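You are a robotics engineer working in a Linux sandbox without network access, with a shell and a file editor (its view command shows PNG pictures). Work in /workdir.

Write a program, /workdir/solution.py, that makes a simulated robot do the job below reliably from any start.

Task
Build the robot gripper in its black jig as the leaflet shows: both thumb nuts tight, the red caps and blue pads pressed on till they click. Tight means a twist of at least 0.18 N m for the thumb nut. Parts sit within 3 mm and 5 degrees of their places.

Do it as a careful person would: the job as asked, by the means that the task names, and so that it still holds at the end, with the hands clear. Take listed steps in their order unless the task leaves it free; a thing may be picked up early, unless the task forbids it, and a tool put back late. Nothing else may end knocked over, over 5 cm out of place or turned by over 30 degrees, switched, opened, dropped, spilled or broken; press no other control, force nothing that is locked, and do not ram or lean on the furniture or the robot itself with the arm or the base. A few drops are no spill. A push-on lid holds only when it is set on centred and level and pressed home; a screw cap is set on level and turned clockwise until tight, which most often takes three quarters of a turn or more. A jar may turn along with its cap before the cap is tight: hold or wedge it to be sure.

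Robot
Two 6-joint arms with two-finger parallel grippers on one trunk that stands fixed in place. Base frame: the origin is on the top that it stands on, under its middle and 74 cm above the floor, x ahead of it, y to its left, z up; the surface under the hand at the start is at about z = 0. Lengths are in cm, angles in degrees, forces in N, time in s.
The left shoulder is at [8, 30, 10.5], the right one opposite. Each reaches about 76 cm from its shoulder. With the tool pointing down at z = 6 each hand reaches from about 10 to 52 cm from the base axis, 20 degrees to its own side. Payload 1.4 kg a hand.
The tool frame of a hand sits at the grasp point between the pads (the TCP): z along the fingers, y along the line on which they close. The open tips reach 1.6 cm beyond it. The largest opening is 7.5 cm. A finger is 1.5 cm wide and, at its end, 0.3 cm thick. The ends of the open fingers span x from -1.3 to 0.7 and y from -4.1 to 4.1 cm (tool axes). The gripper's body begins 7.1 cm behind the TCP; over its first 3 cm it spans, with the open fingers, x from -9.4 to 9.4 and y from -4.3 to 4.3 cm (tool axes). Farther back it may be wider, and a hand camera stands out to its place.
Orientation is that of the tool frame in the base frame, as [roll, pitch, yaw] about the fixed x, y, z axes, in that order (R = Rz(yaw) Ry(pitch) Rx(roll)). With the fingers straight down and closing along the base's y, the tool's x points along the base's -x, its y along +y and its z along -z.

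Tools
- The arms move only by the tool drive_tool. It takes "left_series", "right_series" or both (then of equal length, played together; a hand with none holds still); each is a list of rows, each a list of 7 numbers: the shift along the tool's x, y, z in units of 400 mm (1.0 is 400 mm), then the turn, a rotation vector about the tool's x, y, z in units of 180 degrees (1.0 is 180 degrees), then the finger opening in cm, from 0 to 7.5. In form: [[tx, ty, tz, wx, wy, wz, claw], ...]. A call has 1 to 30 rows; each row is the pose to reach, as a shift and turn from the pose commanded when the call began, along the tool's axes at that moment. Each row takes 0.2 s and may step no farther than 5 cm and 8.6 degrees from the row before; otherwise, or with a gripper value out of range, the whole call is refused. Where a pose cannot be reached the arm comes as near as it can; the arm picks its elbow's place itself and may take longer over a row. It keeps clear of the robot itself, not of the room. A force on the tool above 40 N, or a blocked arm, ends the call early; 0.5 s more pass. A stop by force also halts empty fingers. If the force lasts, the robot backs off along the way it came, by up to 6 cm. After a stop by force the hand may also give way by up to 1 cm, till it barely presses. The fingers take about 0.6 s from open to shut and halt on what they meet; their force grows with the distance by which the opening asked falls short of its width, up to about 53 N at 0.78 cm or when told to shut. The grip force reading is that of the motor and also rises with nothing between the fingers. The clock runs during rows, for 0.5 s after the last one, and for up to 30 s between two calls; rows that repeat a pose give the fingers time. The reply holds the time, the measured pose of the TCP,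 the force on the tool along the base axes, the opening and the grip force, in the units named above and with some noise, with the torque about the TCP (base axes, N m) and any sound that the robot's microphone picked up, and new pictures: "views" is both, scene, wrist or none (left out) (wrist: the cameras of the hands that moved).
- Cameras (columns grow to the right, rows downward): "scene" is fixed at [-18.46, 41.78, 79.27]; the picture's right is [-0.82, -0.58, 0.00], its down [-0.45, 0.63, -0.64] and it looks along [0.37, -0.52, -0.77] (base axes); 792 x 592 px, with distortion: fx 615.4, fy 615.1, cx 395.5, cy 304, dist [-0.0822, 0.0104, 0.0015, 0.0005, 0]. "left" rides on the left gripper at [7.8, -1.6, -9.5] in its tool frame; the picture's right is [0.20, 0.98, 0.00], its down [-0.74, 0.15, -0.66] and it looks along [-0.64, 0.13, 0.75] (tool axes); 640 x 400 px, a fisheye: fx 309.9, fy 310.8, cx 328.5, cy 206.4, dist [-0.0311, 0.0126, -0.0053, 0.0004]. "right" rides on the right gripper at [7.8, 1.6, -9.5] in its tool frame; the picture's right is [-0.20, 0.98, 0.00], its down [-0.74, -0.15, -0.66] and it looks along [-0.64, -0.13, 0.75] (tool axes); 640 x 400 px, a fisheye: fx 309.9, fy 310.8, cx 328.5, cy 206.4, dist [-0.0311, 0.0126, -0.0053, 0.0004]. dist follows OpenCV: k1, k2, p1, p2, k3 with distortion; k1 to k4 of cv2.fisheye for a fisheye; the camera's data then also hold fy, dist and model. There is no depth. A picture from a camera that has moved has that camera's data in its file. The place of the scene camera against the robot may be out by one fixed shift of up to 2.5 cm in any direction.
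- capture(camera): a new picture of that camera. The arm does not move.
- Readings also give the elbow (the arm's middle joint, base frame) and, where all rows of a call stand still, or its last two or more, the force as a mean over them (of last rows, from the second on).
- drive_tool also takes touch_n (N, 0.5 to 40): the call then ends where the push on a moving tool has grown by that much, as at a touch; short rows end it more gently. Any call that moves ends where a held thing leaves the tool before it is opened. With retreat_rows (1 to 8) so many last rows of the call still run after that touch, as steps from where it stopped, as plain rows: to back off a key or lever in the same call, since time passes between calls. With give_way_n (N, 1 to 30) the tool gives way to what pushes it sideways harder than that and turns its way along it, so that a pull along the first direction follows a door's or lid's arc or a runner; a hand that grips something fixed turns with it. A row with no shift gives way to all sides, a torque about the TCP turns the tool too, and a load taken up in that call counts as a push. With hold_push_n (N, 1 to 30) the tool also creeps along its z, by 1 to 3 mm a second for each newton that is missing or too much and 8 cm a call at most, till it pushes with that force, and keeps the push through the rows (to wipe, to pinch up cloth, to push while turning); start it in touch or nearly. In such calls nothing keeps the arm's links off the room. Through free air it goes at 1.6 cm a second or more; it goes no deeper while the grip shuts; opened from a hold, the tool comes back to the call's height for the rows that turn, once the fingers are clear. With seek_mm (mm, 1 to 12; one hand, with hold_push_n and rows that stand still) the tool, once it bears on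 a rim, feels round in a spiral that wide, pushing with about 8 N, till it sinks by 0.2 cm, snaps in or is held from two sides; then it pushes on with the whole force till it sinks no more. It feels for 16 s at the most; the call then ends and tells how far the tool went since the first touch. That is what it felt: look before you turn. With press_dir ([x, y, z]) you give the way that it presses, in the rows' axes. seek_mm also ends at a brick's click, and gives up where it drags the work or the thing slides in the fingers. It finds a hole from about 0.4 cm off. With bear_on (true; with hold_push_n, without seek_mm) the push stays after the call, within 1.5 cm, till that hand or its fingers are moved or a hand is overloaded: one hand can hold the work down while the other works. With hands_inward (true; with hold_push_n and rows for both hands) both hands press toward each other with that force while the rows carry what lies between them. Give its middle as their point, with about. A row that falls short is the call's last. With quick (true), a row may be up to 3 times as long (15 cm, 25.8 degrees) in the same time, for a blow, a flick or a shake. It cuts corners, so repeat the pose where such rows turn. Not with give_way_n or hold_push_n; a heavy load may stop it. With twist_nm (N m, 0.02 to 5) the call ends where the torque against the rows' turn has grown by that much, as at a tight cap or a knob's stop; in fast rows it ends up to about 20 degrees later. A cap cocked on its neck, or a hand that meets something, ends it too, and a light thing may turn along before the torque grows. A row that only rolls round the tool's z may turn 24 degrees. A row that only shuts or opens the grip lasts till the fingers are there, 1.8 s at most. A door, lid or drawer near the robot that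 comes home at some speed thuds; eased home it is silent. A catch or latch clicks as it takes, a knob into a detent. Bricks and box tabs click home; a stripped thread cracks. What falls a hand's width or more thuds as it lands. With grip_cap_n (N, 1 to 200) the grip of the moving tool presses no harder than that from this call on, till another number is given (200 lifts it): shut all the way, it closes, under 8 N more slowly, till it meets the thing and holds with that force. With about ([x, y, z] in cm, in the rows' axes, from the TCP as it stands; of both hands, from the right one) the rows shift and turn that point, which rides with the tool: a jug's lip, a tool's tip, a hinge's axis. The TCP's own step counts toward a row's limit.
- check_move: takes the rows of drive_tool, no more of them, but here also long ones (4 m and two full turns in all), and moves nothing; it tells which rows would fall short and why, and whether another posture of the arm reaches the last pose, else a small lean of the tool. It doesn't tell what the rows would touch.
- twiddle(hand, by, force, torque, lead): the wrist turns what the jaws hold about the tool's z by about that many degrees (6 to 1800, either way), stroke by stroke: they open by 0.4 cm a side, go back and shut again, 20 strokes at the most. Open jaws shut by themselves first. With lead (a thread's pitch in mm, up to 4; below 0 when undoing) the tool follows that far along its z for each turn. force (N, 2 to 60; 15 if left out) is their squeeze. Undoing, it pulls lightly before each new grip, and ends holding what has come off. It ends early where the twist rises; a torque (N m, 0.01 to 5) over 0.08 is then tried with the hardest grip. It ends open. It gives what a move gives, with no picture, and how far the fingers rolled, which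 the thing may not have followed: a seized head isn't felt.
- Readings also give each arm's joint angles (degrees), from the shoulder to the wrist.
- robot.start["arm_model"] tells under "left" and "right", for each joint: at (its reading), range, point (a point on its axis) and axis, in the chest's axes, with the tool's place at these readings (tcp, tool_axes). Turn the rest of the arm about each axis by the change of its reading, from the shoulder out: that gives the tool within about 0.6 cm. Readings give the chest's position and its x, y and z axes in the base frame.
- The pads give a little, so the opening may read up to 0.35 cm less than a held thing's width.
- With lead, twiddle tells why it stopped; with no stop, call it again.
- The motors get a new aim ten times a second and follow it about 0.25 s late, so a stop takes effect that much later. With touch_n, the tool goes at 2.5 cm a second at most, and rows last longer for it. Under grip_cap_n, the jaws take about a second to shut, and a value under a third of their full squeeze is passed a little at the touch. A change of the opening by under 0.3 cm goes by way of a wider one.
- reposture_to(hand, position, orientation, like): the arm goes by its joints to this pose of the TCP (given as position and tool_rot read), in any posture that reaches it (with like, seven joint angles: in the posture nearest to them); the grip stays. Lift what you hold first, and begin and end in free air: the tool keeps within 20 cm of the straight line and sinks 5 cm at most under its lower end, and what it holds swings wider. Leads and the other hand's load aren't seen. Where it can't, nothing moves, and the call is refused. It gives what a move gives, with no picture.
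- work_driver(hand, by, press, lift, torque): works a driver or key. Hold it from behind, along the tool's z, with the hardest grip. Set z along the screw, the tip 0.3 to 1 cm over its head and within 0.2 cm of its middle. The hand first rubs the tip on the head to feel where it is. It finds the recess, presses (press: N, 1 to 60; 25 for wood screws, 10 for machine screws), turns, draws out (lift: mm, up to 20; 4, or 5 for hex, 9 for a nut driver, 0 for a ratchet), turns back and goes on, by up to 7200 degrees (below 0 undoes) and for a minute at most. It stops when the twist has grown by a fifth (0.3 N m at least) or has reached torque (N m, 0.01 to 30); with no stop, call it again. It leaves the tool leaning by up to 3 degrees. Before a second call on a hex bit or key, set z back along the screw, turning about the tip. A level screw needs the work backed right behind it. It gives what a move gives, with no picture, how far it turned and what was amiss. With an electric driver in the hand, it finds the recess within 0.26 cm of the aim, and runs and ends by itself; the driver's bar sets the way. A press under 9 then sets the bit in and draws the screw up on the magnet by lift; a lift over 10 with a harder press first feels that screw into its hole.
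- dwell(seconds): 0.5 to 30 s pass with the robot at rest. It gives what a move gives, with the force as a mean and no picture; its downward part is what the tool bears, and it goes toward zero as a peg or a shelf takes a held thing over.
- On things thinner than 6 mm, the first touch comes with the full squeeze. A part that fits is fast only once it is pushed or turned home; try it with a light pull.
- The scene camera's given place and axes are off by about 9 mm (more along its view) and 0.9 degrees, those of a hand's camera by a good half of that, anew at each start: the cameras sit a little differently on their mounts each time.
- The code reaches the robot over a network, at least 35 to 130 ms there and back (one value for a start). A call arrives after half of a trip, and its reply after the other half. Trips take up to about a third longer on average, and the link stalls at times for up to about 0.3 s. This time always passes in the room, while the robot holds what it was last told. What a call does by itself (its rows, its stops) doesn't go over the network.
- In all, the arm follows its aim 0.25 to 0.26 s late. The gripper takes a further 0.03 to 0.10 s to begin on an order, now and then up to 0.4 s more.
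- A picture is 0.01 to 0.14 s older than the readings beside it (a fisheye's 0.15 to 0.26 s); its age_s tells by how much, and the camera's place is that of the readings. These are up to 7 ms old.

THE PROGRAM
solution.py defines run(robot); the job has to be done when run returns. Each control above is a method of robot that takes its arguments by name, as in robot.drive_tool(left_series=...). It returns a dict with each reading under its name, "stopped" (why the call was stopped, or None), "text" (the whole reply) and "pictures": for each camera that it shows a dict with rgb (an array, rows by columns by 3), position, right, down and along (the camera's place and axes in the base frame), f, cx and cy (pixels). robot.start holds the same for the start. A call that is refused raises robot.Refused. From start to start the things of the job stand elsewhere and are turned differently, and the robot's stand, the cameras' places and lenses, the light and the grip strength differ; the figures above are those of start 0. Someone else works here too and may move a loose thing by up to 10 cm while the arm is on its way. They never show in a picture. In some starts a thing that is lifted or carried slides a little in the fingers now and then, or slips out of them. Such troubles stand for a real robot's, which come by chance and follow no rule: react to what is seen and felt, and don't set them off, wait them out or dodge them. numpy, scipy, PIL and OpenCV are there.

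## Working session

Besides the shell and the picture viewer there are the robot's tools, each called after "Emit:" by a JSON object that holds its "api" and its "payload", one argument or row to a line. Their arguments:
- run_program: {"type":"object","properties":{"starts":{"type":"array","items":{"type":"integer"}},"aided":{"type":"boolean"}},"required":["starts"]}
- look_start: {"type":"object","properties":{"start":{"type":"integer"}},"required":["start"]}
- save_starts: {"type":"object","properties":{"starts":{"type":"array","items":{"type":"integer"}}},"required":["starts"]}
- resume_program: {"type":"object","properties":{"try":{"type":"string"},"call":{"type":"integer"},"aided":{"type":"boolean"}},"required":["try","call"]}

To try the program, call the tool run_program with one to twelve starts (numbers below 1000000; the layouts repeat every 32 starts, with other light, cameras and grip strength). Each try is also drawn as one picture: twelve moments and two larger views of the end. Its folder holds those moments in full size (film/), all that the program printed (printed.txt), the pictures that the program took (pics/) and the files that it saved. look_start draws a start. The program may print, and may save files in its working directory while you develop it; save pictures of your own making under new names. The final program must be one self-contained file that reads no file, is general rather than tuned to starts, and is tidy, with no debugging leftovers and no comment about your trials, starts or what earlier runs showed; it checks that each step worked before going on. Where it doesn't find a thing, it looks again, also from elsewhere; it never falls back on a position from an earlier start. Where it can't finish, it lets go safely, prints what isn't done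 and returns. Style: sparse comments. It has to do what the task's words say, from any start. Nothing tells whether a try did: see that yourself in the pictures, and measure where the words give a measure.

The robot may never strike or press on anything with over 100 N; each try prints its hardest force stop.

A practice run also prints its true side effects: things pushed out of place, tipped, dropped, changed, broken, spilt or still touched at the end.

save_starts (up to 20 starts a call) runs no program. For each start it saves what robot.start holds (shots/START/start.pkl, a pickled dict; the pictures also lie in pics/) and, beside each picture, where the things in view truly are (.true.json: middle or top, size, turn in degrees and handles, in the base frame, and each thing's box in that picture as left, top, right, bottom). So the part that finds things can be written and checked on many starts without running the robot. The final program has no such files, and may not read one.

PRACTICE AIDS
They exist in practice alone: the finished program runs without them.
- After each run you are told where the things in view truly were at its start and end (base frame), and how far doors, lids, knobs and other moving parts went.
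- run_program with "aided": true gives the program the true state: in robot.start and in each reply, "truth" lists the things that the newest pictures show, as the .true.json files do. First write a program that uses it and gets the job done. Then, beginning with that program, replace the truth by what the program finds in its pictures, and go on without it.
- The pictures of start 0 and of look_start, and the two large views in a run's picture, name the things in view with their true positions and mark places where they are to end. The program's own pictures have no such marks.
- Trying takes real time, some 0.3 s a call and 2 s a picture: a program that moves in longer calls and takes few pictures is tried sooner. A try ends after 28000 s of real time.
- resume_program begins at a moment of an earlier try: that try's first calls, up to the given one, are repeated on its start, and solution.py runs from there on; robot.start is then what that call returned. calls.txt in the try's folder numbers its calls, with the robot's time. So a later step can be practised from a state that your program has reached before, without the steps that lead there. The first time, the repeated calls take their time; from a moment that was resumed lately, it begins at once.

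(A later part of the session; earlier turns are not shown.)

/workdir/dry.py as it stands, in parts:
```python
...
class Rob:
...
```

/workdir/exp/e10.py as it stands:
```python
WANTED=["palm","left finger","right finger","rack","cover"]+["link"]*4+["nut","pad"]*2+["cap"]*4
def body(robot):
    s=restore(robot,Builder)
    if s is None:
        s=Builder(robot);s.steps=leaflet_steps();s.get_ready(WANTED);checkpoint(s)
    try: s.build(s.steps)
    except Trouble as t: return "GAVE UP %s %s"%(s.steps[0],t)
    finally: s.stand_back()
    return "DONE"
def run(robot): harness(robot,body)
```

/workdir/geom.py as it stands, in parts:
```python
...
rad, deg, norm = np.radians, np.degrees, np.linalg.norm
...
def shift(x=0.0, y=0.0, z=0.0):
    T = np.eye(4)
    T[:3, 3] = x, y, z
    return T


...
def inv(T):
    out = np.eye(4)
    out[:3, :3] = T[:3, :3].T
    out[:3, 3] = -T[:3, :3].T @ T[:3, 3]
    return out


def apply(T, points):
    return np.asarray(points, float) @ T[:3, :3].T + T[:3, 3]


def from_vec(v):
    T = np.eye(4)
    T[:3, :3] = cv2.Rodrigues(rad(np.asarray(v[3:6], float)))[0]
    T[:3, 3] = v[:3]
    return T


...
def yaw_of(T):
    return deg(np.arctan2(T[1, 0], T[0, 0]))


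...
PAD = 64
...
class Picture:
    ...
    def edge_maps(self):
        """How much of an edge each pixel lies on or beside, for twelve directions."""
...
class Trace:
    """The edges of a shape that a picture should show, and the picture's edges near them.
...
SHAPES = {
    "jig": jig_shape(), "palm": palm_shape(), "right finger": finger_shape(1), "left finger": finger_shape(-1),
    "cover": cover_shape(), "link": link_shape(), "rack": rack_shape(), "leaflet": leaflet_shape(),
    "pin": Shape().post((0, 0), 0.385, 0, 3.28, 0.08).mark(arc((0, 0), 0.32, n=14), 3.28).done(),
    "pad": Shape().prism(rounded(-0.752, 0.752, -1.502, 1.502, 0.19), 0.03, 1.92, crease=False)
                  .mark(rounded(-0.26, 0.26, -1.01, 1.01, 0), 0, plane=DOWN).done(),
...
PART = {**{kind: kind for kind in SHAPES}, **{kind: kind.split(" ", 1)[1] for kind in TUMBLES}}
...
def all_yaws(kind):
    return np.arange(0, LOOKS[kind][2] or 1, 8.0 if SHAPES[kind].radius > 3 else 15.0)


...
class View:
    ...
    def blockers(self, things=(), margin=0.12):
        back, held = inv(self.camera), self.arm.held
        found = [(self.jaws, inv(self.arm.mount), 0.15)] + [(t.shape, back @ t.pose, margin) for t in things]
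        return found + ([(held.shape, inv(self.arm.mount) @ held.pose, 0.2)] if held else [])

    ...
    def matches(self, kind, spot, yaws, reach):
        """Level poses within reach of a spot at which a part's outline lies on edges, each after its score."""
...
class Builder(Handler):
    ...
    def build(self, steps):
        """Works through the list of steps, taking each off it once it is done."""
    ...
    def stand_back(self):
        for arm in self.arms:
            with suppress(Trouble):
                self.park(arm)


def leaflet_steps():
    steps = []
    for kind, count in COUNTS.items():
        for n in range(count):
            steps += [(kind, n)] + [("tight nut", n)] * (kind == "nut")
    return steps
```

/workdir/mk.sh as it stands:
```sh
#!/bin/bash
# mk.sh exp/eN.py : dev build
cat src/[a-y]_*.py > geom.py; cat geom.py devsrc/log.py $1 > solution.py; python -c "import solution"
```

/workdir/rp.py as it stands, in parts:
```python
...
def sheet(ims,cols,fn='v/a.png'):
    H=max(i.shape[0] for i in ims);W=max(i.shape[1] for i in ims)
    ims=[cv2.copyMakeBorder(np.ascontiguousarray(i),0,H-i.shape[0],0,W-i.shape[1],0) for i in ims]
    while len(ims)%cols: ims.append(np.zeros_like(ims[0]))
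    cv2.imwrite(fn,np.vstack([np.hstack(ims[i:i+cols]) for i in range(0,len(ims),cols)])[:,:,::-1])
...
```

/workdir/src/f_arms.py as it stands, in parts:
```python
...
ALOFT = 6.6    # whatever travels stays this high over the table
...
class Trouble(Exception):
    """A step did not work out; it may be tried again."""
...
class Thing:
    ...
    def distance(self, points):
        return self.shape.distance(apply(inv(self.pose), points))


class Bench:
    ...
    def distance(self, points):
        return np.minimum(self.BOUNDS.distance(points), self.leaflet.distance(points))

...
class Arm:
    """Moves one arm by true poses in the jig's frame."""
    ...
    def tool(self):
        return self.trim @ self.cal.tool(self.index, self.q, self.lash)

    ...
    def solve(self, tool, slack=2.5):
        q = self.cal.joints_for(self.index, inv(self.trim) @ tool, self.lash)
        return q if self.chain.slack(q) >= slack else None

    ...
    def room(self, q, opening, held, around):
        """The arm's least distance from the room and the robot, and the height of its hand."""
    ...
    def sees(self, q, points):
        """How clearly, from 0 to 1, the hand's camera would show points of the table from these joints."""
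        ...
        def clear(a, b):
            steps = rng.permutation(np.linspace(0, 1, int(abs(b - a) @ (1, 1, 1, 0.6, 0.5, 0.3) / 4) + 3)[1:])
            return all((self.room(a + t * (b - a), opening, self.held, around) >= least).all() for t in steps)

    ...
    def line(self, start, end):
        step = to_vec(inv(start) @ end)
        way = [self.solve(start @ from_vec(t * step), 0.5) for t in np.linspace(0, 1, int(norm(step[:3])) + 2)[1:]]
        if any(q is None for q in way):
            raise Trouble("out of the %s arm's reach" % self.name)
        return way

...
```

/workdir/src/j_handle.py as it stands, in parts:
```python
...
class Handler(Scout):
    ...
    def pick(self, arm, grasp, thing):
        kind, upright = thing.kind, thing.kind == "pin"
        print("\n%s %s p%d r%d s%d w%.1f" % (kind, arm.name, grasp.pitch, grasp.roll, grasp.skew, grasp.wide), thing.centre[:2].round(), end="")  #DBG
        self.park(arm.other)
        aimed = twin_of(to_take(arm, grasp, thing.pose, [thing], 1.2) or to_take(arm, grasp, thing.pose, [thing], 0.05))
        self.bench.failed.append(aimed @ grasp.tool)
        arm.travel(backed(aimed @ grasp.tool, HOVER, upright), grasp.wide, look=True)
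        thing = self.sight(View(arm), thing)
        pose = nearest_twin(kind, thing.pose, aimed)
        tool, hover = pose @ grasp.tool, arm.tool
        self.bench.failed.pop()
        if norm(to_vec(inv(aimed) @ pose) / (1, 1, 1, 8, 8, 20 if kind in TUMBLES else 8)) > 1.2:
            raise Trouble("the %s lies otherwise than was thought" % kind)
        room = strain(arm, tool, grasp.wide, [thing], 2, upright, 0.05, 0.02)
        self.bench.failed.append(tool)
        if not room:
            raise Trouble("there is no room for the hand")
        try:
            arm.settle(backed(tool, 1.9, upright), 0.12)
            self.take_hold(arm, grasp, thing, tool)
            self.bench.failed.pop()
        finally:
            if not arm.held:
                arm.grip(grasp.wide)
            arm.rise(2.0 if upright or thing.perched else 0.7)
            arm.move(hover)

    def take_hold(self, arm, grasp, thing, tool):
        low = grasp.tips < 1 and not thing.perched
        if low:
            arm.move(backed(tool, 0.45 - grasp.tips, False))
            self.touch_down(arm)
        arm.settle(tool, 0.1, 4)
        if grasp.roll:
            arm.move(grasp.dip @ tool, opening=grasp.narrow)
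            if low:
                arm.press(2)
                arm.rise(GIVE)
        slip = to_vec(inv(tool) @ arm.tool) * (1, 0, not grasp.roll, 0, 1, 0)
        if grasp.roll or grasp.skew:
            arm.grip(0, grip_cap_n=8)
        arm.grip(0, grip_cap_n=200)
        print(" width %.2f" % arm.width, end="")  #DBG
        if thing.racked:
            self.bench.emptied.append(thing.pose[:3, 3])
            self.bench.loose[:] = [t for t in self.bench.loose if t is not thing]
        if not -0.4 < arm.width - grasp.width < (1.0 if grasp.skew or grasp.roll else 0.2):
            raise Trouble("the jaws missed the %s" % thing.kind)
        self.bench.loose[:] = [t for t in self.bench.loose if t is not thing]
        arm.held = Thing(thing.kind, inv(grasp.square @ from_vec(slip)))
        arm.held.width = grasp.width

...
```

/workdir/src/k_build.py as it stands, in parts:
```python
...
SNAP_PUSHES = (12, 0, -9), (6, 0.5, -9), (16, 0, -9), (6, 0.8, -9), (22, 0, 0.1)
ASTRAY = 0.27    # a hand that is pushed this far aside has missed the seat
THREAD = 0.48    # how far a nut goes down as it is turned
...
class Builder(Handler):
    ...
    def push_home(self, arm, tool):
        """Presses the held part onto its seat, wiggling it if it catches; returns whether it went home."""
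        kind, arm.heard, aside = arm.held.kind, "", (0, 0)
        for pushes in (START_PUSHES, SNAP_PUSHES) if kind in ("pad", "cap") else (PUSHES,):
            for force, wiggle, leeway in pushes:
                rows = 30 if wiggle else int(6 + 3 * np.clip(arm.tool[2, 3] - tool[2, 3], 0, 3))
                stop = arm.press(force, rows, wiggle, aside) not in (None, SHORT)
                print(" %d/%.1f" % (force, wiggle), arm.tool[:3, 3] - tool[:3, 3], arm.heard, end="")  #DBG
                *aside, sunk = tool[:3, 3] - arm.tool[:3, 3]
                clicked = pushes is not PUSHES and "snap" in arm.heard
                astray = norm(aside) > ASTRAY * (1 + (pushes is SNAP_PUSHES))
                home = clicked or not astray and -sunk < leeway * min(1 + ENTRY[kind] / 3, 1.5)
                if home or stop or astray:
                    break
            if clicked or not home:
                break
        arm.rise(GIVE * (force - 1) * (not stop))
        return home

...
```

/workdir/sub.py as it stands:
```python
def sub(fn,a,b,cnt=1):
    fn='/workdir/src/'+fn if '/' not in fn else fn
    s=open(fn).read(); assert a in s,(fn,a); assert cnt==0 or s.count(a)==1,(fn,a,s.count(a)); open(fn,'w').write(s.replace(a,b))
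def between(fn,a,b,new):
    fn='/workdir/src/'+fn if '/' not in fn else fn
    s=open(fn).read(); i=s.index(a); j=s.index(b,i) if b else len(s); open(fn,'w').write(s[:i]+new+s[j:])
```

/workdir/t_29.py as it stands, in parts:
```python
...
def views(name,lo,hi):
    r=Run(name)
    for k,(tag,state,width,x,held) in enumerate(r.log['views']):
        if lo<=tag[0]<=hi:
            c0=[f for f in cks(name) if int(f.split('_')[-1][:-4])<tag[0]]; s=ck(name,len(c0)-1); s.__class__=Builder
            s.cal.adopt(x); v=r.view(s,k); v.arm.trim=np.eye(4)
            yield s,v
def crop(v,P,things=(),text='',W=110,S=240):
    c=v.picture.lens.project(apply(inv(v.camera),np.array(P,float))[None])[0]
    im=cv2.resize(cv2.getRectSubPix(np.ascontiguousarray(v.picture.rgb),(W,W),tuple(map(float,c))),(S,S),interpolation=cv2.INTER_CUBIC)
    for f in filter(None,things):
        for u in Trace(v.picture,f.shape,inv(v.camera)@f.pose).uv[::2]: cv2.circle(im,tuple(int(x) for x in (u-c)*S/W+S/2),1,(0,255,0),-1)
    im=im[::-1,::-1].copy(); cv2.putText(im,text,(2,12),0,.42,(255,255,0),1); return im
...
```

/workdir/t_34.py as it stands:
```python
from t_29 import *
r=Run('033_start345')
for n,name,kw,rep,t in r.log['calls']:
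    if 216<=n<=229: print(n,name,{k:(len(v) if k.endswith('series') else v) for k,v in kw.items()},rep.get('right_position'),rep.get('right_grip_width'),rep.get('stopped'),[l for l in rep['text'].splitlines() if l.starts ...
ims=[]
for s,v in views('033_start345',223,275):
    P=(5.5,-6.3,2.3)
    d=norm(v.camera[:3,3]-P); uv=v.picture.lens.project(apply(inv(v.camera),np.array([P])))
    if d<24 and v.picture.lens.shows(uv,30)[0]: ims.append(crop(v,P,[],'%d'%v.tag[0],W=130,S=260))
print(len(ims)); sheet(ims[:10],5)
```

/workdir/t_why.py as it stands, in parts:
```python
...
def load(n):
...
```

```bash
cd /workdir && ./mk.sh exp/e10.py && cat t_why.py | head -30 && cat > t_40.py <<'E'
from dry import *
new=Arm.aloft; stats=Counter(); notes=[]
def al(a,tool,low,opening,around):
    q=new(a,tool,low,opening,around); out=tool[:3,3]-a.foot; across=np.array([out[1],-out[0],0])/np.hypot(*out[:2]); old=low
    for lean in (0,6,12,18,25,33):
        T=shift(*tool[:3,3])@from_vec(np.r_[0,0,0,lean*across])@shift(*-tool[:3,3])@tool; p=a.solve(T)
        if p is not None: p=a.solve(shift(z=max(0,ALOFT+.6-a.room(p,opening,a.held,around)[1]))@T)
        if p is not None and a.room(p,opening,a.held,around)[0]>=0: old=p; break
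    stats['n']+=1; stats['low']+=q is low
    if abs(q-old).max()>.01: stats['diff']+=1; notes.append('%s room %.1f old %.1f new %.1f dq %.0f%s'%(a.name[0],a.room(low,opening,a.held,around)[0],a.room(old,opening,a.held,around)[0],a.room(q,opening,a.held,around)[0],abs(q-old).max(),' LOW'*(q is low)))
    return q
Arm.aloft=al
for n in map(int,sys.argv[1:]):
    s=load(n); s.__class__=Dry; s.robot=Rob(s); s.relays=0; s.spans=[]; stats.clear(); notes.clear()
    for a in s.arms: a.robot=s.robot; a.heard=''
    steps=leaflet_steps(); f=io.StringIO()
    try:
        with contextlib.redirect_stdout(f): s.build(steps); s.stand_back()
    except Exception: print(traceback.format_exc()[-300:])
    print(n,steps[:1],dict(stats),notes[:6],flush=True)
E
(python t_40.py $(seq 0 15) > v/o1.txt 2>&1 & python t_40.py $(seq 16 31) > v/o2.txt 2>&1; wait); cat v/o1.txt v/o2.txt | cut -c1-330
```

```text
from rp import *
def load(n):
    if n>=100 or not glob.glob("runs/009_start%d/redet.pkl"%n):
        d=[d for d in sorted(glob.glob("runs/0*_start%d"%n)) if glob.glob(d+"/ck_*")][-1]
        s=ck(os.path.basename(d)); s.bench.emptied=[]; s.bench.failed=[]; s.bench.last_seen=np.zeros(3); s.bench.built=[]
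        for a in sorted(s.arms,key=lambda a:-norm(a.foot[:2])): s.choose_rest(a); a.q=a.rest; a.reading=a.chain.fk(a.q)
        return s
    s=ck('009_start%d'%n); s.bench.emptied=[]; s.bench.failed=[]; s.bench.last_seen=np.zeros(3)
    s.bench.loose[:]=[Thing(*t) for t in pickle.load(open('runs/009_start%d/redet.pkl'%n,'rb')) if t[0]!='pin']
    s.bench.fill_rack(next(t for t in s.bench.loose if t.kind=='rack')); return s
def why(arm,tool,opening,but):
    q, above = arm.solve(tool, -99), arm.solve(backed(tool,HOVER,False), -99)
    sl=min(arm.chain.slack(q),arm.chain.slack(above))
    if sl<2.5: return sl-2.5,'ik%.0f'%sl
    around=arm.surroundings(arm.other.rest); r={}
    for j in (q,above):
        balls=arm.balls(j,opening); own,hand,moving=balls[:7],balls[13:],balls[2:]
        for k,v in (('bounds',(arm.bench.BOUNDS.distance(moving[:,:3])-moving[:,3])),('leaf',(arm.bench.leaflet.shape.distance(apply(inv(arm.bench.leaflet.pose),moving[:,:3]))-moving[:,3])),('around',(cdist(moving[:,:3],around[:,:3])-moving[:,3:]-around[:,3]).min(1)),('self',(cdist(hand[:,:3],own[:,:3])-hand[:,3:]-own[:,3]).min(1)),('table',.8+(balls[12:25,2]-balls[12:25,3]))):
            r[k]=min(r.get(k,(9,0)),(v.min(),v.argmin()))
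    r['gap']=.52+gap_to(arm.bench.near(tool[:3,3],14,but)+[arm.bench.jig],jaw_shape(round(opening,1)),tool),0
    k=min(r,key=r.get); return 100+r[k][0],'%s%.1f/%d'%(k,*r[k])
if __name__=='__main__':
  for n in map(int,sys.argv[1:]):
    s=load(n); print(n,'leaflet',s.bench.leaflet.pose[:2,3],yaw_of(s.bench.leaflet.pose).round(),'feet',[a.foot[:2] for a in s.arms],'pole',s.cal.stand[:2,3])
    for th in s.bench.loose:
        if th.kind=='rack' or any(to_take(a,g,th.pose,[th]) for g in grasps(th.kind) for a in s.arms): continue
        out=[]
        for g in grasps(th.kind,True):
            for a in s.arms:
                b=to_take(a,g,th.pose,[th],0.6)
0 [] {'n': 106, 'low': 0} []
1 [] {'n': 86, 'low': 0} []
2 [] {'n': 102, 'low': 0} []
3 [] {'n': 100, 'low': 0} []
4 [] {'n': 116, 'low': 0} []
5 [] {'n': 98, 'low': 0} []
6 [] {'n': 102, 'low': 0} []
lls) for _, q in options]
              ~~~~~~~~^^^^^^^^^^
  File "/workdir/geom.py", line 870, in sees
    i = np.flatnonzero(self.lens.shows(self.lens.project(seen), 8) & (ranges < 44) & (eye[2] > 0.4 * ranges))
                       ^^^^^^^^^
AttributeError: 'Arm' object has no attribute 'lens'

7 [('pad', 1)] {'n': 84, 'low': 0, 'diff': 1} ['l room 1.4 old 1.1 new 2.4 dq 11']
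8 [] {'n': 90, 'low': 0} []
9 [] {'n': 104, 'low': 0} []
10 [] {'n': 110, 'low': 0, 'diff': 2} ['l room 0.5 old 0.1 new 1.1 dq 21', 'l room 0.6 old 0.1 new 0.8 dq 6']
11 [] {'n': 102, 'low': 0, 'diff': 1} ['r room 2.0 old 1.0 new 2.8 dq 10']
12 [] {'n': 106, 'low': 0} []
13 [] {'n': 118, 'low': 0} []
14 [] {'n': 100, 'low': 0} []
15 [] {'n': 100, 'low': 0} []
16 [] {'n': 100, 'low': 0} []
17 [] {'n': 94, 'low': 0} []
18 [] {'n': 102, 'low': 0} []
19 [] {'n': 98, 'low': 0} []
20 [] {'n': 110, 'low': 0} []
21 [] {'n': 100, 'low': 0} []
22 [] {'n': 100, 'low': 0} []
23 [] {'n': 102, 'low': 0} []
24 [] {'n': 116, 'low': 0} []
25 [] {'n': 100, 'low': 0} []
26 [] {'n': 110, 'low': 0} []
27 [] {'n': 98, 'low': 0} []
28 [] {'n': 104, 'low': 0} []
29 [] {'n': 108, 'low': 0} []
30 [] {'n': 98, 'low': 0} []
31 [] {'n': 118, 'low': 0} []
```

```bash
cd /workdir && python - <<'E'
from sub import *
sub('k_build.py','''                astray = norm(aside) > ASTRAY * (1 + (pushes is SNAP_PUSHES))
''','''                upside_down = kind == "nut" and sunk > 0.75 * THREAD
                astray = upside_down or norm(aside) > ASTRAY * (1 + (pushes is SNAP_PUSHES))
''')
sub('k_build.py','''        self.bench.failed.append(tool)
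        raise Trouble("the %s does not go into its place" % held.kind)''','''        self.bench.failed.append(tool)
        self.bench.upset.add(held.kind)
        raise Trouble("the %s does not go into its place" % held.kind)''')
sub('j_handle.py','''            raise Trouble("the jaws missed the %s" % thing.kind)
        self.bench.loose''','''            if not thing.racked:
                self.bench.upset.add(PART[thing.kind])
            raise Trouble("the jaws missed the %s" % thing.kind)
        self.bench.loose''')
E
./mk.sh exp/e10.py; grep -h -o "TROUBLE [a-z ]*" runs/0{25,31,32,33,35}_*/dbg.txt | sort | uniq -c | sort -rn | head -20; cat t_id.py | head -40; cat exp/e16.py
```

```text
      7 TROUBLE the link is not where it was
      6 TROUBLE the right finger is not where it was
      6 TROUBLE the link lies otherwise than was thought
      5 TROUBLE the lying pin cannot be reached 
      5 TROUBLE the cover is not where it was
      4 TROUBLE the lying pin cannot be reached
      3 TROUBLE the pin is not where it was
      3 TROUBLE the nut slipped out of the hand
      3 TROUBLE the link cannot be reached
      3 TROUBLE the cover slipped out of the hand
      3 TROUBLE the cap is not where it was
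      3 TROUBLE out of reach
      3 TROUBLE a fingertip landed on something
      2 TROUBLE the right finger slipped out of the hand
      2 TROUBLE the nut is not where it was
      2 TROUBLE the lying pin is not where it was 
      2 TROUBLE the left finger is not where it was
      2 TROUBLE the jaws missed the cover
      1 TROUBLE there is no room for the hand 
      1 TROUBLE there is no room for the hand
import os; os.environ['OPENBLAS_NUM_THREADS']='1'
from t_s28 import *
cv2.setNumThreads(1)
ims=[]
for st,k,r,s,v,t,aim in hovers(sys.argv[1],sys.argv[2].split(',')):
    c0=[f for f in cks(os.path.basename(r.dir)) if int(f.split('_')[-1][:-4])<v.tag[0]]; b=ck(os.path.basename(r.dir),len(c0)-1).bench
    part=NAME[t['name']]; s.bench.loose[:]=[x for x in b.loose if PART[x.kind]!=part or x.racked]; s.bench.upset={part}
    kind=('lying ' if t['tilt']<135 or part=='pin' else 'upturned ')+part
    yaw=yaw_of(s.cal.tool(*v.state)@DOWN)
    t0=time.time(); f=v.identify(Thing(kind,flat(*aim[:2],yaw)))
    c=v.picture.lens.project(apply(inv(v.camera),aim)[None])[0]; W=100
    im=cv2.resize(cv2.getRectSubPix(np.ascontiguousarray(v.picture.rgb),(W,W),tuple(map(float,c))),(170,170),interpolation=cv2.INTER_CUBIC)
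    if f:
        for u in Trace(v.picture,f.shape,f.fit.pose).uv[::2]: cv2.circle(im,tuple(int(x) for x in (u-c)*170/W+85),1,(0,255,0),-1)
    cv2.putText(im,'%s/%d t%d %s %.0fs'%(st,v.tag[0],t['tilt'],'%s%s %.2f'%(f.kind[:3],'^'*int(f.perched),f.quality) if f else '-',time.time()-t0),(2,12),0,.38,(255,255,0),1); ims.append(im)
pickle.dump(ims,open('v/id_%s.pkl'%sys.argv[2][:3],'wb'))
# drop small parts on the table, find them and stand them up
WANTED=["palm","left finger","right finger","rack","cover"]+["link"]*4+["nut","pad"]*2+["cap"]*4
SEATS={"pin":JIG@shift(1.6,-4.1,.35),"cap":JIG@shift(3.7,1.7,2.4),"pad":JIG@shift(3.7,7.7,.6),"nut":JIG@shift(2.9,-7,3.7)}
def truth(s,kind,label):
    name={'pin':'pivot pin','pad':'finger pad','cap':'pin cap','nut':'thumb nut','palm':'gripper palm','left finger':'left gripper finger','right finger':'right gripper finger'}[kind]
    for c in LOG["calls"][::-1]:
        if c[3].get("truth"): print("\n  TRUTH",label,[t.get('tilt') for t in c[3]["truth"] if t["name"]==name],end=""); return
def fall(s,kind,r):
    things=s.stock(kind); ways=[w for w in s.rough_ways(things) if w[3].cost<4]
    if not ways: return
    _,_,arm,grasp,thing=ways[0]
    s.pick(arm,grasp,thing)
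    cells=s.table_cells(); others=s.bench.loose+[s.bench.jig]
    free=np.min([t.distance(cells) for t in others]+[s.bench.distance(cells)-3],0)
    spots=cells[(free>2.5)&(cells[:,1]>-22)&(norm(cells,axis=1)<30)]
    lean=r.uniform(25,50)
    for _ in range(600):
        p=spots[r.integers(len(spots))]; a=r.uniform(0,360)
        P=shift(*p[:2])@from_vec(np.r_[0,0,0,lean*heading(a),0])@turn(2,r.uniform(0,360))
        P[2,3]=r.uniform(4,7)-apply(P,arm.held.shape.points)[:,2].min()
        T=P@inv(arm.held.pose); q=arm.solve(T,4)
        if q is not None and (np.array(arm.room(q,OPEN,arm.held,arm.surroundings()))>(2,3.5)).all(): break
    else: T=shift(z=2)@arm.tool; P=T@arm.held.pose
    arm.travel(T); arm.held=None
    d=heading(r.uniform(0,360))*r.uniform(0,1.5)
    arm.drive([shift(*d*k,0)@arm.reading for k in (1,2,3)],min(OPEN,grasp.width+2))
    s.bench.last_seen=np.r_[P[:2,3]+r.normal(size=2)*3,0]; s.bench.dropped=True; s.bench.upset.add(kind)
    print("\n  DROP",kind,to_vec(P),s.robot.n,end=""); return True
def stand(s,kind):
    seatings=s.seatings(kind,SEATS[kind])
    s.gather(kind,COUNTS[kind],seatings)
    if s.bench.dropped: raise Trouble("dropped again")
    if len(s.stock(kind))<COUNTS[kind]: s.bench.dropped=True; raise Trouble("short")
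    t=[t for t in s.stock(kind) if not t.racked and t.quality==.55]
    if t:
        ways=s.rough_ways(t); _,_,arm,grasp,thing=ways[0]
        try: s.pick(arm,grasp,thing); truth(s,kind,"held")
        finally: s.set_aside(arm,grasp,seatings)
        for t in s.stock(kind): t.quality=max(t.quality,.56)
def body(robot):
    s=restore(robot,Builder)
    if s is None:
        s=Builder(robot);s.get_ready(WANTED);s.r2=np.random.default_rng(int(abs(s.cal.stand[0,3])*1000));s.todo=["pin","cap","pad","nut","pin","cap"];checkpoint(s)
    res=[]
    while s.todo:
        k=s.todo.pop(0); s.bench.failed.clear(); n=robot.n
        try:
            if fall(s,k,s.r2):
                s.persist(stand,s,k); res.append("%s:%d"%(k,robot.n-n))
        except Trouble as t:
            print(" GAVE UP",t,end=""); res.append(k+":FAIL"); s.bench.dropped=False; s.todo=[x for x in s.todo if x!=k]
            for a in s.arms:
                if a.held: a.held=None; a.grip(5)
        checkpoint(s)
    s.stand_back()
    return " ".join(res)
def run(robot): harness(robot,body)
```

```bash
cd /workdir && python t_34.py | tail -1; grep -h -A3 "DROP pin" runs/029_start*/dbg.txt | cut -c1-220 | head -50
```

```text
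7
  DROP pin [ -1.72  -4.11   2.39   0.23  -0.1  -15.11] 210
   [LOST [-1.67 -4.17  0.  ] 5.951115795456459 0.0 ] jig 0.79 check 0.72 0.73 24 [-0.02  0.05  0.04]  held 0.71 0.58 [-0.06 -0.   -0.29] jig 0.79 creep [ 0.07 -0.02  0.16] creep [0.04 0.01 0.19] 4/0.0 [ 0.02  0.03 -0.02]
pin left p0 r0 s0 w0.8 [23. -2.] seen 0.62 0.74 pin 0.69 width 0.65 held 0.68 0.56 [-0.01  0.04 -0.36] jig 0.79 creep [-0.01  0.03 -0.  ] 4/0.0 [ 0.02 -0.01 -0.04]  jig 0.79 check 0.68 0.65 25 [0.08 0.01 0.02]  @256
pin left p0 r0 s0 w0.8 [26. -3.] seen 0.65 0.75 pin 0.59 width 0.65 held 0.77 0.59 [-0.1  -0.04 -0.14] jig 0.82 creep [-0.    0.09  0.19] creep [-0.06  0.05  0.09] 4/0.0 [-0.06 -0.03 -0.13]  jig 0.83 check 0.63 0.64 25 [
--
  DROP pin [-4.66 -5.24  4.03  0.58  0.06 45.11] 207
   [LOST [-4.63 -5.41  0.  ] 6.677555626981317 0.0 ] jig 0.84 check 0.62 0.64 26 [-0.07 -0.01 -0.02]  held 0.59 0.66 [-0.11 -0.07  0.03] jig 0.84 creep [ 0.01 -0.05 -0.01] 4/0.0 [-0.05  0.01 -0.08]  jig 0.84 check 0.59 0
link right p0 r0 s0 w1.6 [  5. -18.] seen 0.72 0.81 touch 0.04 width 1.53 held 0.75 0.76 [-0.01 -0.05 -0.69] jig 0.84 creep [0.01 0.01 0.13] 4/0.0 [ 0.05 -0.    0.09]  jig 0.85 check 0.83 0.82 85 [0.03 0.02 0.21]  @245
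link right p0 r0 s0 w1.6 [ 38. -14.] seen 0.71 0.80 touch 0.03 width 1.50 held 0.76 0.76 [ 0.12 -0.06 -0.23] jig 0.84 creep [-0.01  0.07 -0.12] 4/0.0 [0.02 0.02 0.03]  jig 0.85 check 0.82 0.83 88 [ 0.04  0.02 -0.31]  @26
--
  DROP pin [ 1.51 -4.13  3.13 -0.09  0.22 45.5 ] 160
   [LOST [ 1.21 -4.2   0.  ] 6.657911488171065 0.0 ] jig 0.83 check 0.59 0.59 27 [-0.02  0.01  0.  ]  TROUBLE the pin fell beside its place
lying pin right p45 r10 s33 w0.8 [ 10. -32.] TROUBLE the lying pin is not where it was
pin right p0 r0 s0 w0.8 [23.  7.] seen 0.51 0.76 pin 0.65 width 0.66 held 0.56 0.70 [-0.09 -0.06  0.04] jig 0.84 creep [-0.45  0.01  1.43]
--
  DROP pin [ 10.03   2.15   7.22   0.1    0.23 172.13] 216
   [LOST [ 5.02 -1.21  0.  ] 10.877708673136318 0.0 ] TROUBLE the pin slipped out of the hand
pin right p0 r0 s0 w0.8 [12.  5.] TROUBLE the pin is not where it was
pin right p0 r0 s0 w0.8 [16.  3.] seen 0.64 0.76 pin 0.63 width 0.66 held 0.64 0.53 [-0.02 -0.01  0.01] jig 0.84 creep [ 0.07 -0.08  0.05] creep [ 0.09 -0.15  0.06] creep [ 0.05 -0.04  0.17] 4/0.0 [ 0.01  0.03 -0.03]  ji
--
  DROP pin [  7.99   1.11   7.04   0.6   -0.58 133.62] 266
   [LOST [ 6.03 -0.56  0.  ] 10.691103457709849 0.0 ] TROUBLE the pin slipped out of the hand
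lying pin right p0 r0 s0 w0.8 [15.  5.] seen 0.50 0.59 touch -0.06 width 0.66
  put down lying pin [34.  9.] held 0.63 0.67 [ 0.07  0.03 -0.07] left [-0.09  0.04 -0.07 -0.14 -0.17  0.14]
--
  DROP pin [ 11.32  -2.95   7.57   1.1   -0.19 111.87] 145
   [LOST [ 9.12 -3.74  0.  ] 10.645717358257409 0.0 ] TROUBLE the pin slipped out of the hand
lying pin right p45 r0 s0 w0.8 [12. -4.] seen 0.58 0.71 touch -0.05 width 0.66
  put down pin [16. -9.] held 0.79 0.78 [-0.05 -0.02 -0.11] left [ 0.01 -0.15 -0.17 -0.68 -1.47 -0.38]
--
  DROP pin [  1.58  -4.19   2.45  -0.09   0.47 150.25] 140
   [LOST [ 1.57 -4.1   0.  ] 5.892905637850569 0.0 ] jig 0.82 check 0.62 0.66 26 [ 0.01 -0.01  0.01]  held 0.67 0.61 [0.   0.02 0.03] jig 0.82 creep [0.05 0.03 0.14] 4/0.0 [ 0.04  0.07 -0.1 ]  jig 0.82 check 0.69 0.69 26
pin right p0 r0 s0 w0.8 [21.  4.] seen 0.61 0.73 pin 0.63 width 0.65 held 0.67 0.53 [-0.05 -0.01 -0.39] jig 0.84 creep [ 0.01 -0.06  0.1 ] 4/0.0 [-0.01  0.07 -0.07]  jig 0.84 check 0.71 0.70 26 [0.06 0.09 0.  ]  @181
pin right p0 r0 s0 w0.8 [25.  3.] seen 0.61 0.72 pin 0.69 width 0.65 held 0.65 0.64 [-0.04 -0.01  0.05] jig 0.83 creep [-0.05  0.08  0.08] creep [-0.02 -0.01  0.1 ] 4/0.0 [-0.    0.05 -0.09]  jig 0.83 check 0.59 0.60 25 
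--
  DROP pin [ 0.53 -4.03  7.51  0.71 -0.12 64.5 ] 254
   [LOST [-3.29 -4.93  0.  ] 10.092046052313707 0.0 ] jig 0.85 check 0.08 0.16 25 [-0. -0. -0.] [ 0.03 -0.01  1.49  0.35  1.77  0.01] TROUBLE the pin fell beside its place
lying pin right p22 r0 s0 w0.8 [ 6. 17.] TROUBLE the lying pin is not where it was
lying pin right p0 r0 s0 w0.8 [ 1. -1.] TROUBLE the lying pin is not where it was TROUBLE the lying pin cannot be reached TROUBLE the lying pin cannot be reached
```

View /workdir/v/a.png

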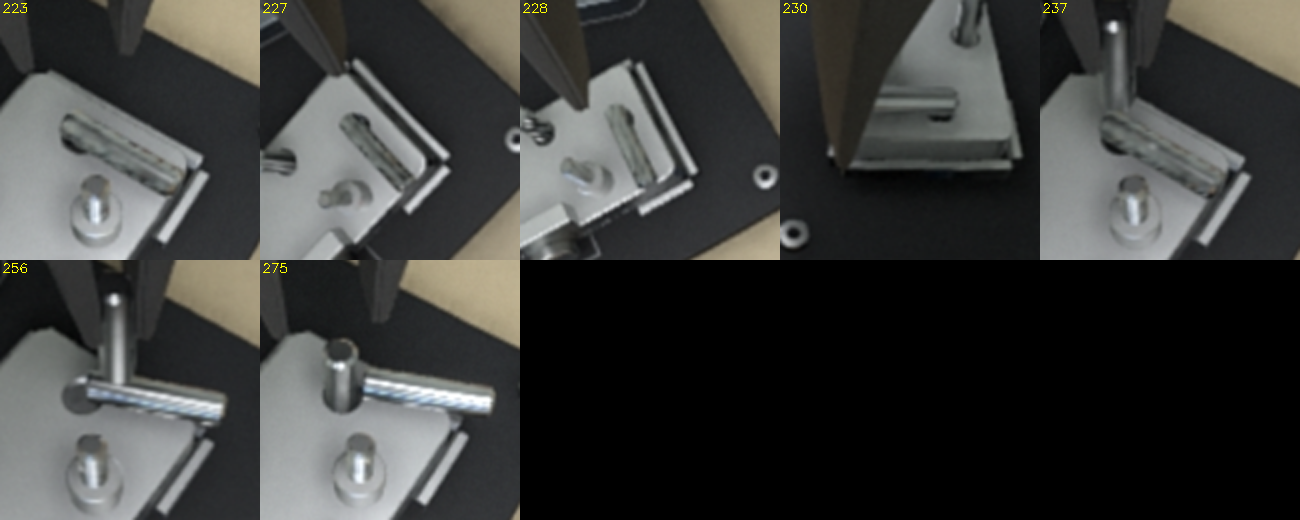

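```bash
cd /workdir && rm -rf src_bak12 && cp -r src src_bak12 && cat > t_41.py <<'E'
from t_29 import *
import copy
def wiped(v,r=3):
    pic=copy.copy(v.picture); pic.maps=v.picture.edge_maps().copy(); back=inv(v.camera); known=[v.bench.jig,*v.bench.built]
    for t in known:
        tr=Trace(pic,t.shape,back@t.pose,v.blockers([o for o in v.bench.built if o is not t],-.05))
        for uv,al,w in zip(tr.uv+PAD+.5,tr.along,tr.ways):
            for k in (w-1,w,w+1): cv2.line(pic.maps[k%12],np.int32(uv-2*al),np.int32(uv+2*al),0,2*r+1)
    return pic
def scan(v,centre=(0,0),R=12):
    pic=wiped(v); sh=SHAPES['lying pin']; back=inv(v.camera); out=[]
    g=np.stack(np.meshgrid(np.arange(-R,R,.15),np.arange(-R,R,.15),[0.]),-1).reshape(-1,3)
    keep,v.picture=v.picture,pic
    for x in np.arange(-9,10,3):
      for y in np.arange(-9,10,3):
        for z in (.8,2.17):
            if z>1 and min(t.distance([(x,y,1.5)])[0] for t in v.bench.built)>2: continue
            if v.arm.sees(v.state[1],np.array([(x,y,5.5)]))[0]<.3 and v.arm.sees(v.state[1],np.array([(x,y,z+1)]))[0]<.3: continue
            m=v.matches('lying pin',np.array([x,y,z]),all_yaws('lying pin'),1.65)
            if m: out.append(max(m,key=lambda a:a[0]))
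    v.picture=keep
    return sorted(out,key=lambda a:-a[0])
if __name__=='__main__':
    ims=[]
    for s,v in views('033_start345',223,231):
        if v.arm.held: continue
        t=time.time(); o=scan(v)[:3]; print(v.tag,[('%.2f'%a,P[:3,3].round(1),round(yaw_of(P))) for a,P in o],'%.1fs'%(time.time()-t))
        for a,P in o: ims.append(crop(v,apply(P,(0,0,.4)),[Thing('lying pin',P)],'%d %.2f z%.1f'%(v.tag[0],a,P[2,3]),S=150))
    sheet(ims,9)
E
python t_41.py
```

```text
(223, 'right') [('0.39', array([ 4.7, -6.4,  2.2]), 90), ('0.37', array([-3.4,  2.4,  0.8]), 120), ('0.34', array([ 4.8, -6.5,  2.2]), 90)] 1.3s
(224, 'right') [('0.54', array([  3.1, -11.1,   2.2]), 135), ('0.50', array([  2.5, -11.1,   0.8]), 135), ('0.49', array([  0.8, -11.4,   0.8]), 120)] 0.9s
(225, 'right') [('0.34', array([ 4.6, -6.5,  2.2]), 90), ('0.33', array([-1.5, 10.8,  2.2]), 135), ('0.30', array([-1.8, -8.8,  2.2]), 30)] 1.2s
(226, 'right') [('0.39', array([ 4.7, -6.7,  2.2]), 105), ('0.38', array([ 4.7, -7.6,  2.2]), 90), ('0.35', array([ 2.8, -8.3,  2.2]), 15)] 1.1s
(227, 'right') [('0.44', array([ 4.5, -6.5,  2.2]), 90), ('0.36', array([ 5.3, -0.7,  0.8]), 90), ('0.33', array([ 4.5, -6.5,  2.2]), 90)] 1.2s
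(228, 'right') [('0.39', array([ 4.5, -6.5,  2.2]), 90), ('0.37', array([-1.5, -8.1,  0.8]), 0), ('0.34', array([-0.9, -8.6,  2.2]), 0)] 1.0s
(230, 'right') [('0.42', array([ 4.6, -6.6,  2.2]), 90), ('0.39', array([10. , -8.1,  0.8]), 90), ('0.38', array([10. , -6.8,  0.8]), 90)] 1.0s
(231, 'right') [('0.66', array([  4.4, -10.8,   2.2]), 150), ('0.61', array([  6.3, -12.1,   0.8]), 150), ('0.41', array([10.2,  1.2,  0.8]), 90)] 0.4s
```

View /workdir/v/a.png

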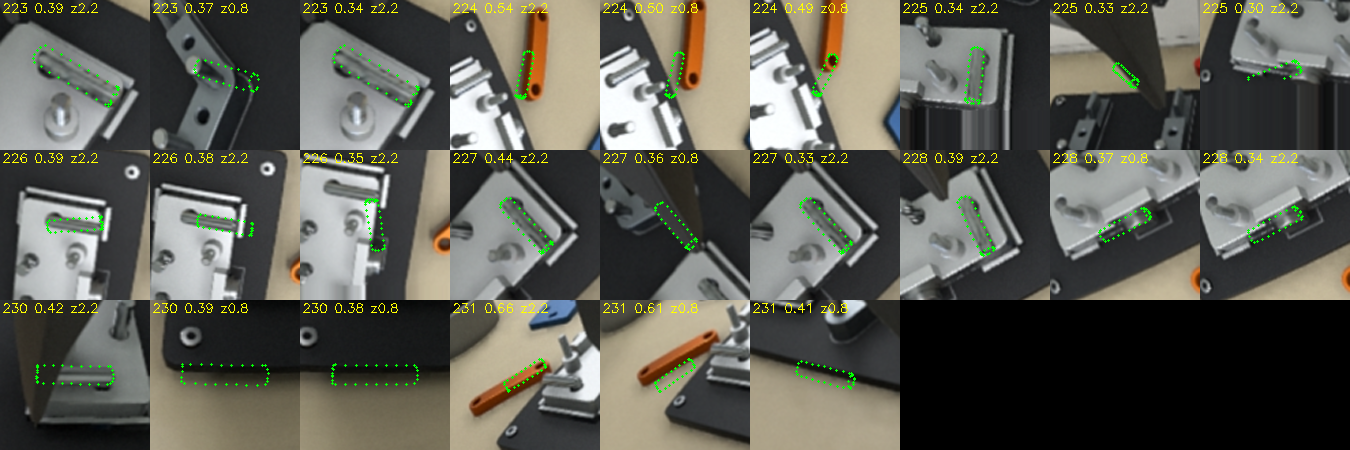

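```bash
cd /workdir && python - <<'E'
import glob,re
for f in sorted(glob.glob('runs/0*/dbg.txt')):
    if int(f[5:8]) in (17,18,20,25,31,32,33,35):
        L=open(f).read().split('\n')
        for i,l in enumerate(L):
            if 'LOST' in l:
                j=i-1
                while j>0 and L[j].startswith(' '): j-=1
                print(f[5:-8],L[j][:24],'|',L[i-1][-60:],'|',l[:70].strip())
E
python t_34.py | head -14 | cut -c1-150
```

```text
017_start1 left finger right p8 r0  | r0 s0 w1.6 [-23.  12.] seen 0.67 0.75 touch -0.09 width 1.54 | [LOST [-22.02  10.53   0.  ] 5.80816862811264 0.0 ] TROUBLE the lef
017_start1 left finger right p15 r0 | g left the tool; the commanded pose is now the measured one] | [LOST [-22.14  11.87   0.  ] 7.668591834532765 0.0 ] TROUBLE the le
018_start10 cover left p22 r0 s18 w5 | g left the tool; the commanded pose is now the measured one] | [LOST [-46.96   6.18   0.  ] 5.454814184639529 0.0 ] TROUBLE the co
020_start224 right finger right p-15  | g left the tool; the commanded pose is now the measured one] | [LOST [-21.34   9.92   0.  ] 10.851469805250527 0.0 ] TROUBLE the r
020_start239 palm left p0 r0 s0 w5.0  | g left the tool; the commanded pose is now the measured one] | [LOST [-21.24   5.31   0.  ] 12.20157507569129 0.0 heard: thud] TRO
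020_start239 left finger left p0 r0 s | r0 s0 w1.6 [-35.   6.] seen 0.57 0.65 touch -0.01 width 1.54 | [LOST [-10.63   7.37   0.  ] 6.038608873529187 0.0 ] TROUBLE the le
025_start261 right finger left p0 r10 | g left the tool; the commanded pose is now the measured one] | [LOST [-24.54  -9.25   0.  ] 2.9505033251417934 0.0 ] TROUBLE the r
025_start263 left finger left p15 r0  | er left p15 r0 s0 w0.8 [-39.  23.] seen 0.47 0.68 width 0.68 | [LOST [-41.08  18.91   0.  ] 6.793569150942277 0.0 ] TROUBLE the le
025_start263 right finger right p0 r0 | r0 s0 w1.6 [-16.   5.] seen 0.66 0.73 touch -0.01 width 1.56 | [LOST [-3.06  5.42  0.  ] 6.196810137607896 0.0 ] TROUBLE the right
025_start270 nut left p0 r0 s0 w2.5 [ | r0 s0 w2.5 [-26.   8.] seen 0.67 0.76 touch -0.00 width 2.39 | [LOST [-26.15   8.17   0.  ] 6.291854604193073 0.0 ] TROUBLE the nu
031_start321 cover right p8 r0 s0 w5. | g left the tool; the commanded pose is now the measured one] | [LOST [-9.81 -3.87  0.  ] 11.680243978239016 0.0 ] TROUBLE the cove
032_start340 nut right p15 r0 s0 w2.5 | r0 s0 w2.5 [-16.  14.] seen 0.69 0.77 touch -0.01 width 2.38 | [LOST [-15.34  13.89   0.  ] 6.0646367028969825 0.0 ] TROUBLE the n
032_start343 nut left p15 r0 s0 w2.5  |  r0 s0 w2.5 [-27.  22.] seen 0.71 0.80 touch 0.02 width 2.38 | [LOST [-26.67  21.64   0.  ] 6.329412068471039 0.0 ] TROUBLE the nu
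033_start345 pin right p0 r0 s0 w2.1  | t p0 r0 s0 w2.1 [17. 11.] seen 0.59 0.73 pin 0.69 width 0.66 | [LOST [ 6.21 -4.69  0.  ] 7.290133523817095 0.0 ] jig 0.85 check 0.
033_start349 cover left p0 r0 s0 w6.3 | g left the tool; the commanded pose is now the measured one] | [LOST [-43.83 -15.14   0.  ] 5.703080149965565 0.0 ] TROUBLE the co
033_start359 cover right p0 r0 s0 w6. | g left the tool; the commanded pose is now the measured one] | [LOST [-41.12  -7.59   0.  ] 11.006083810114424 0.0 ] TROUBLE the c
216 drive_tool {'right_series': 1, 'views': 'none'} [44.59, -20.61, 4.12] 2.07 None []
217 drive_tool {'right_series': 1, 'views': 'none'} [44.47, -20.44, 4.18] 2.07 None []
218 drive_tool {'right_series': 2, 'views': 'none', 'grip_cap_n': 200} [44.51, -20.45, 4.18] 0.66 None []
219 drive_tool {'right_series': 3, 'views': 'none'} [44.48, -20.46, 6.11] 0.66 None []
220 drive_tool {'right_series': 2, 'views': 'none'} [44.34, -20.56, 8.39] 0.66 None []
221 drive_tool {'right_series': 27, 'views': 'wrist'} [28.18, -8.1, 7.6] 0.0 None []
222 drive_tool {'right_series': 2, 'views': 'none'} [28.19, -8.11, 7.6] 1.71 None []
223 drive_tool {'right_series': 3, 'views': 'wrist'} [28.12, -8.18, 8.11] 1.71 None []
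224 drive_tool {'right_series': 11, 'views': 'wrist'} [40.79, -14.91, 17.23] 7.47 None []
225 drive_tool {'right_series': 18, 'views': 'wrist'} [26.91, -15.64, 17.46] 7.47 None []
226 drive_tool {'right_series': 16, 'views': 'wrist'} [24.36, -17.65, 16.02] 7.47 None []
227 drive_tool {'right_series': 9, 'views': 'wrist'} [23.99, -15.34, 11.88] 7.47 None []
228 drive_tool {'right_series': 6, 'views': 'wrist'} [23.25, -14.01, 12.84] 7.47 None []
229 drive_tool {'right_series': 10, 'views': 'none'} [31.02, -45.35, 20.52] 7.47 None []
```

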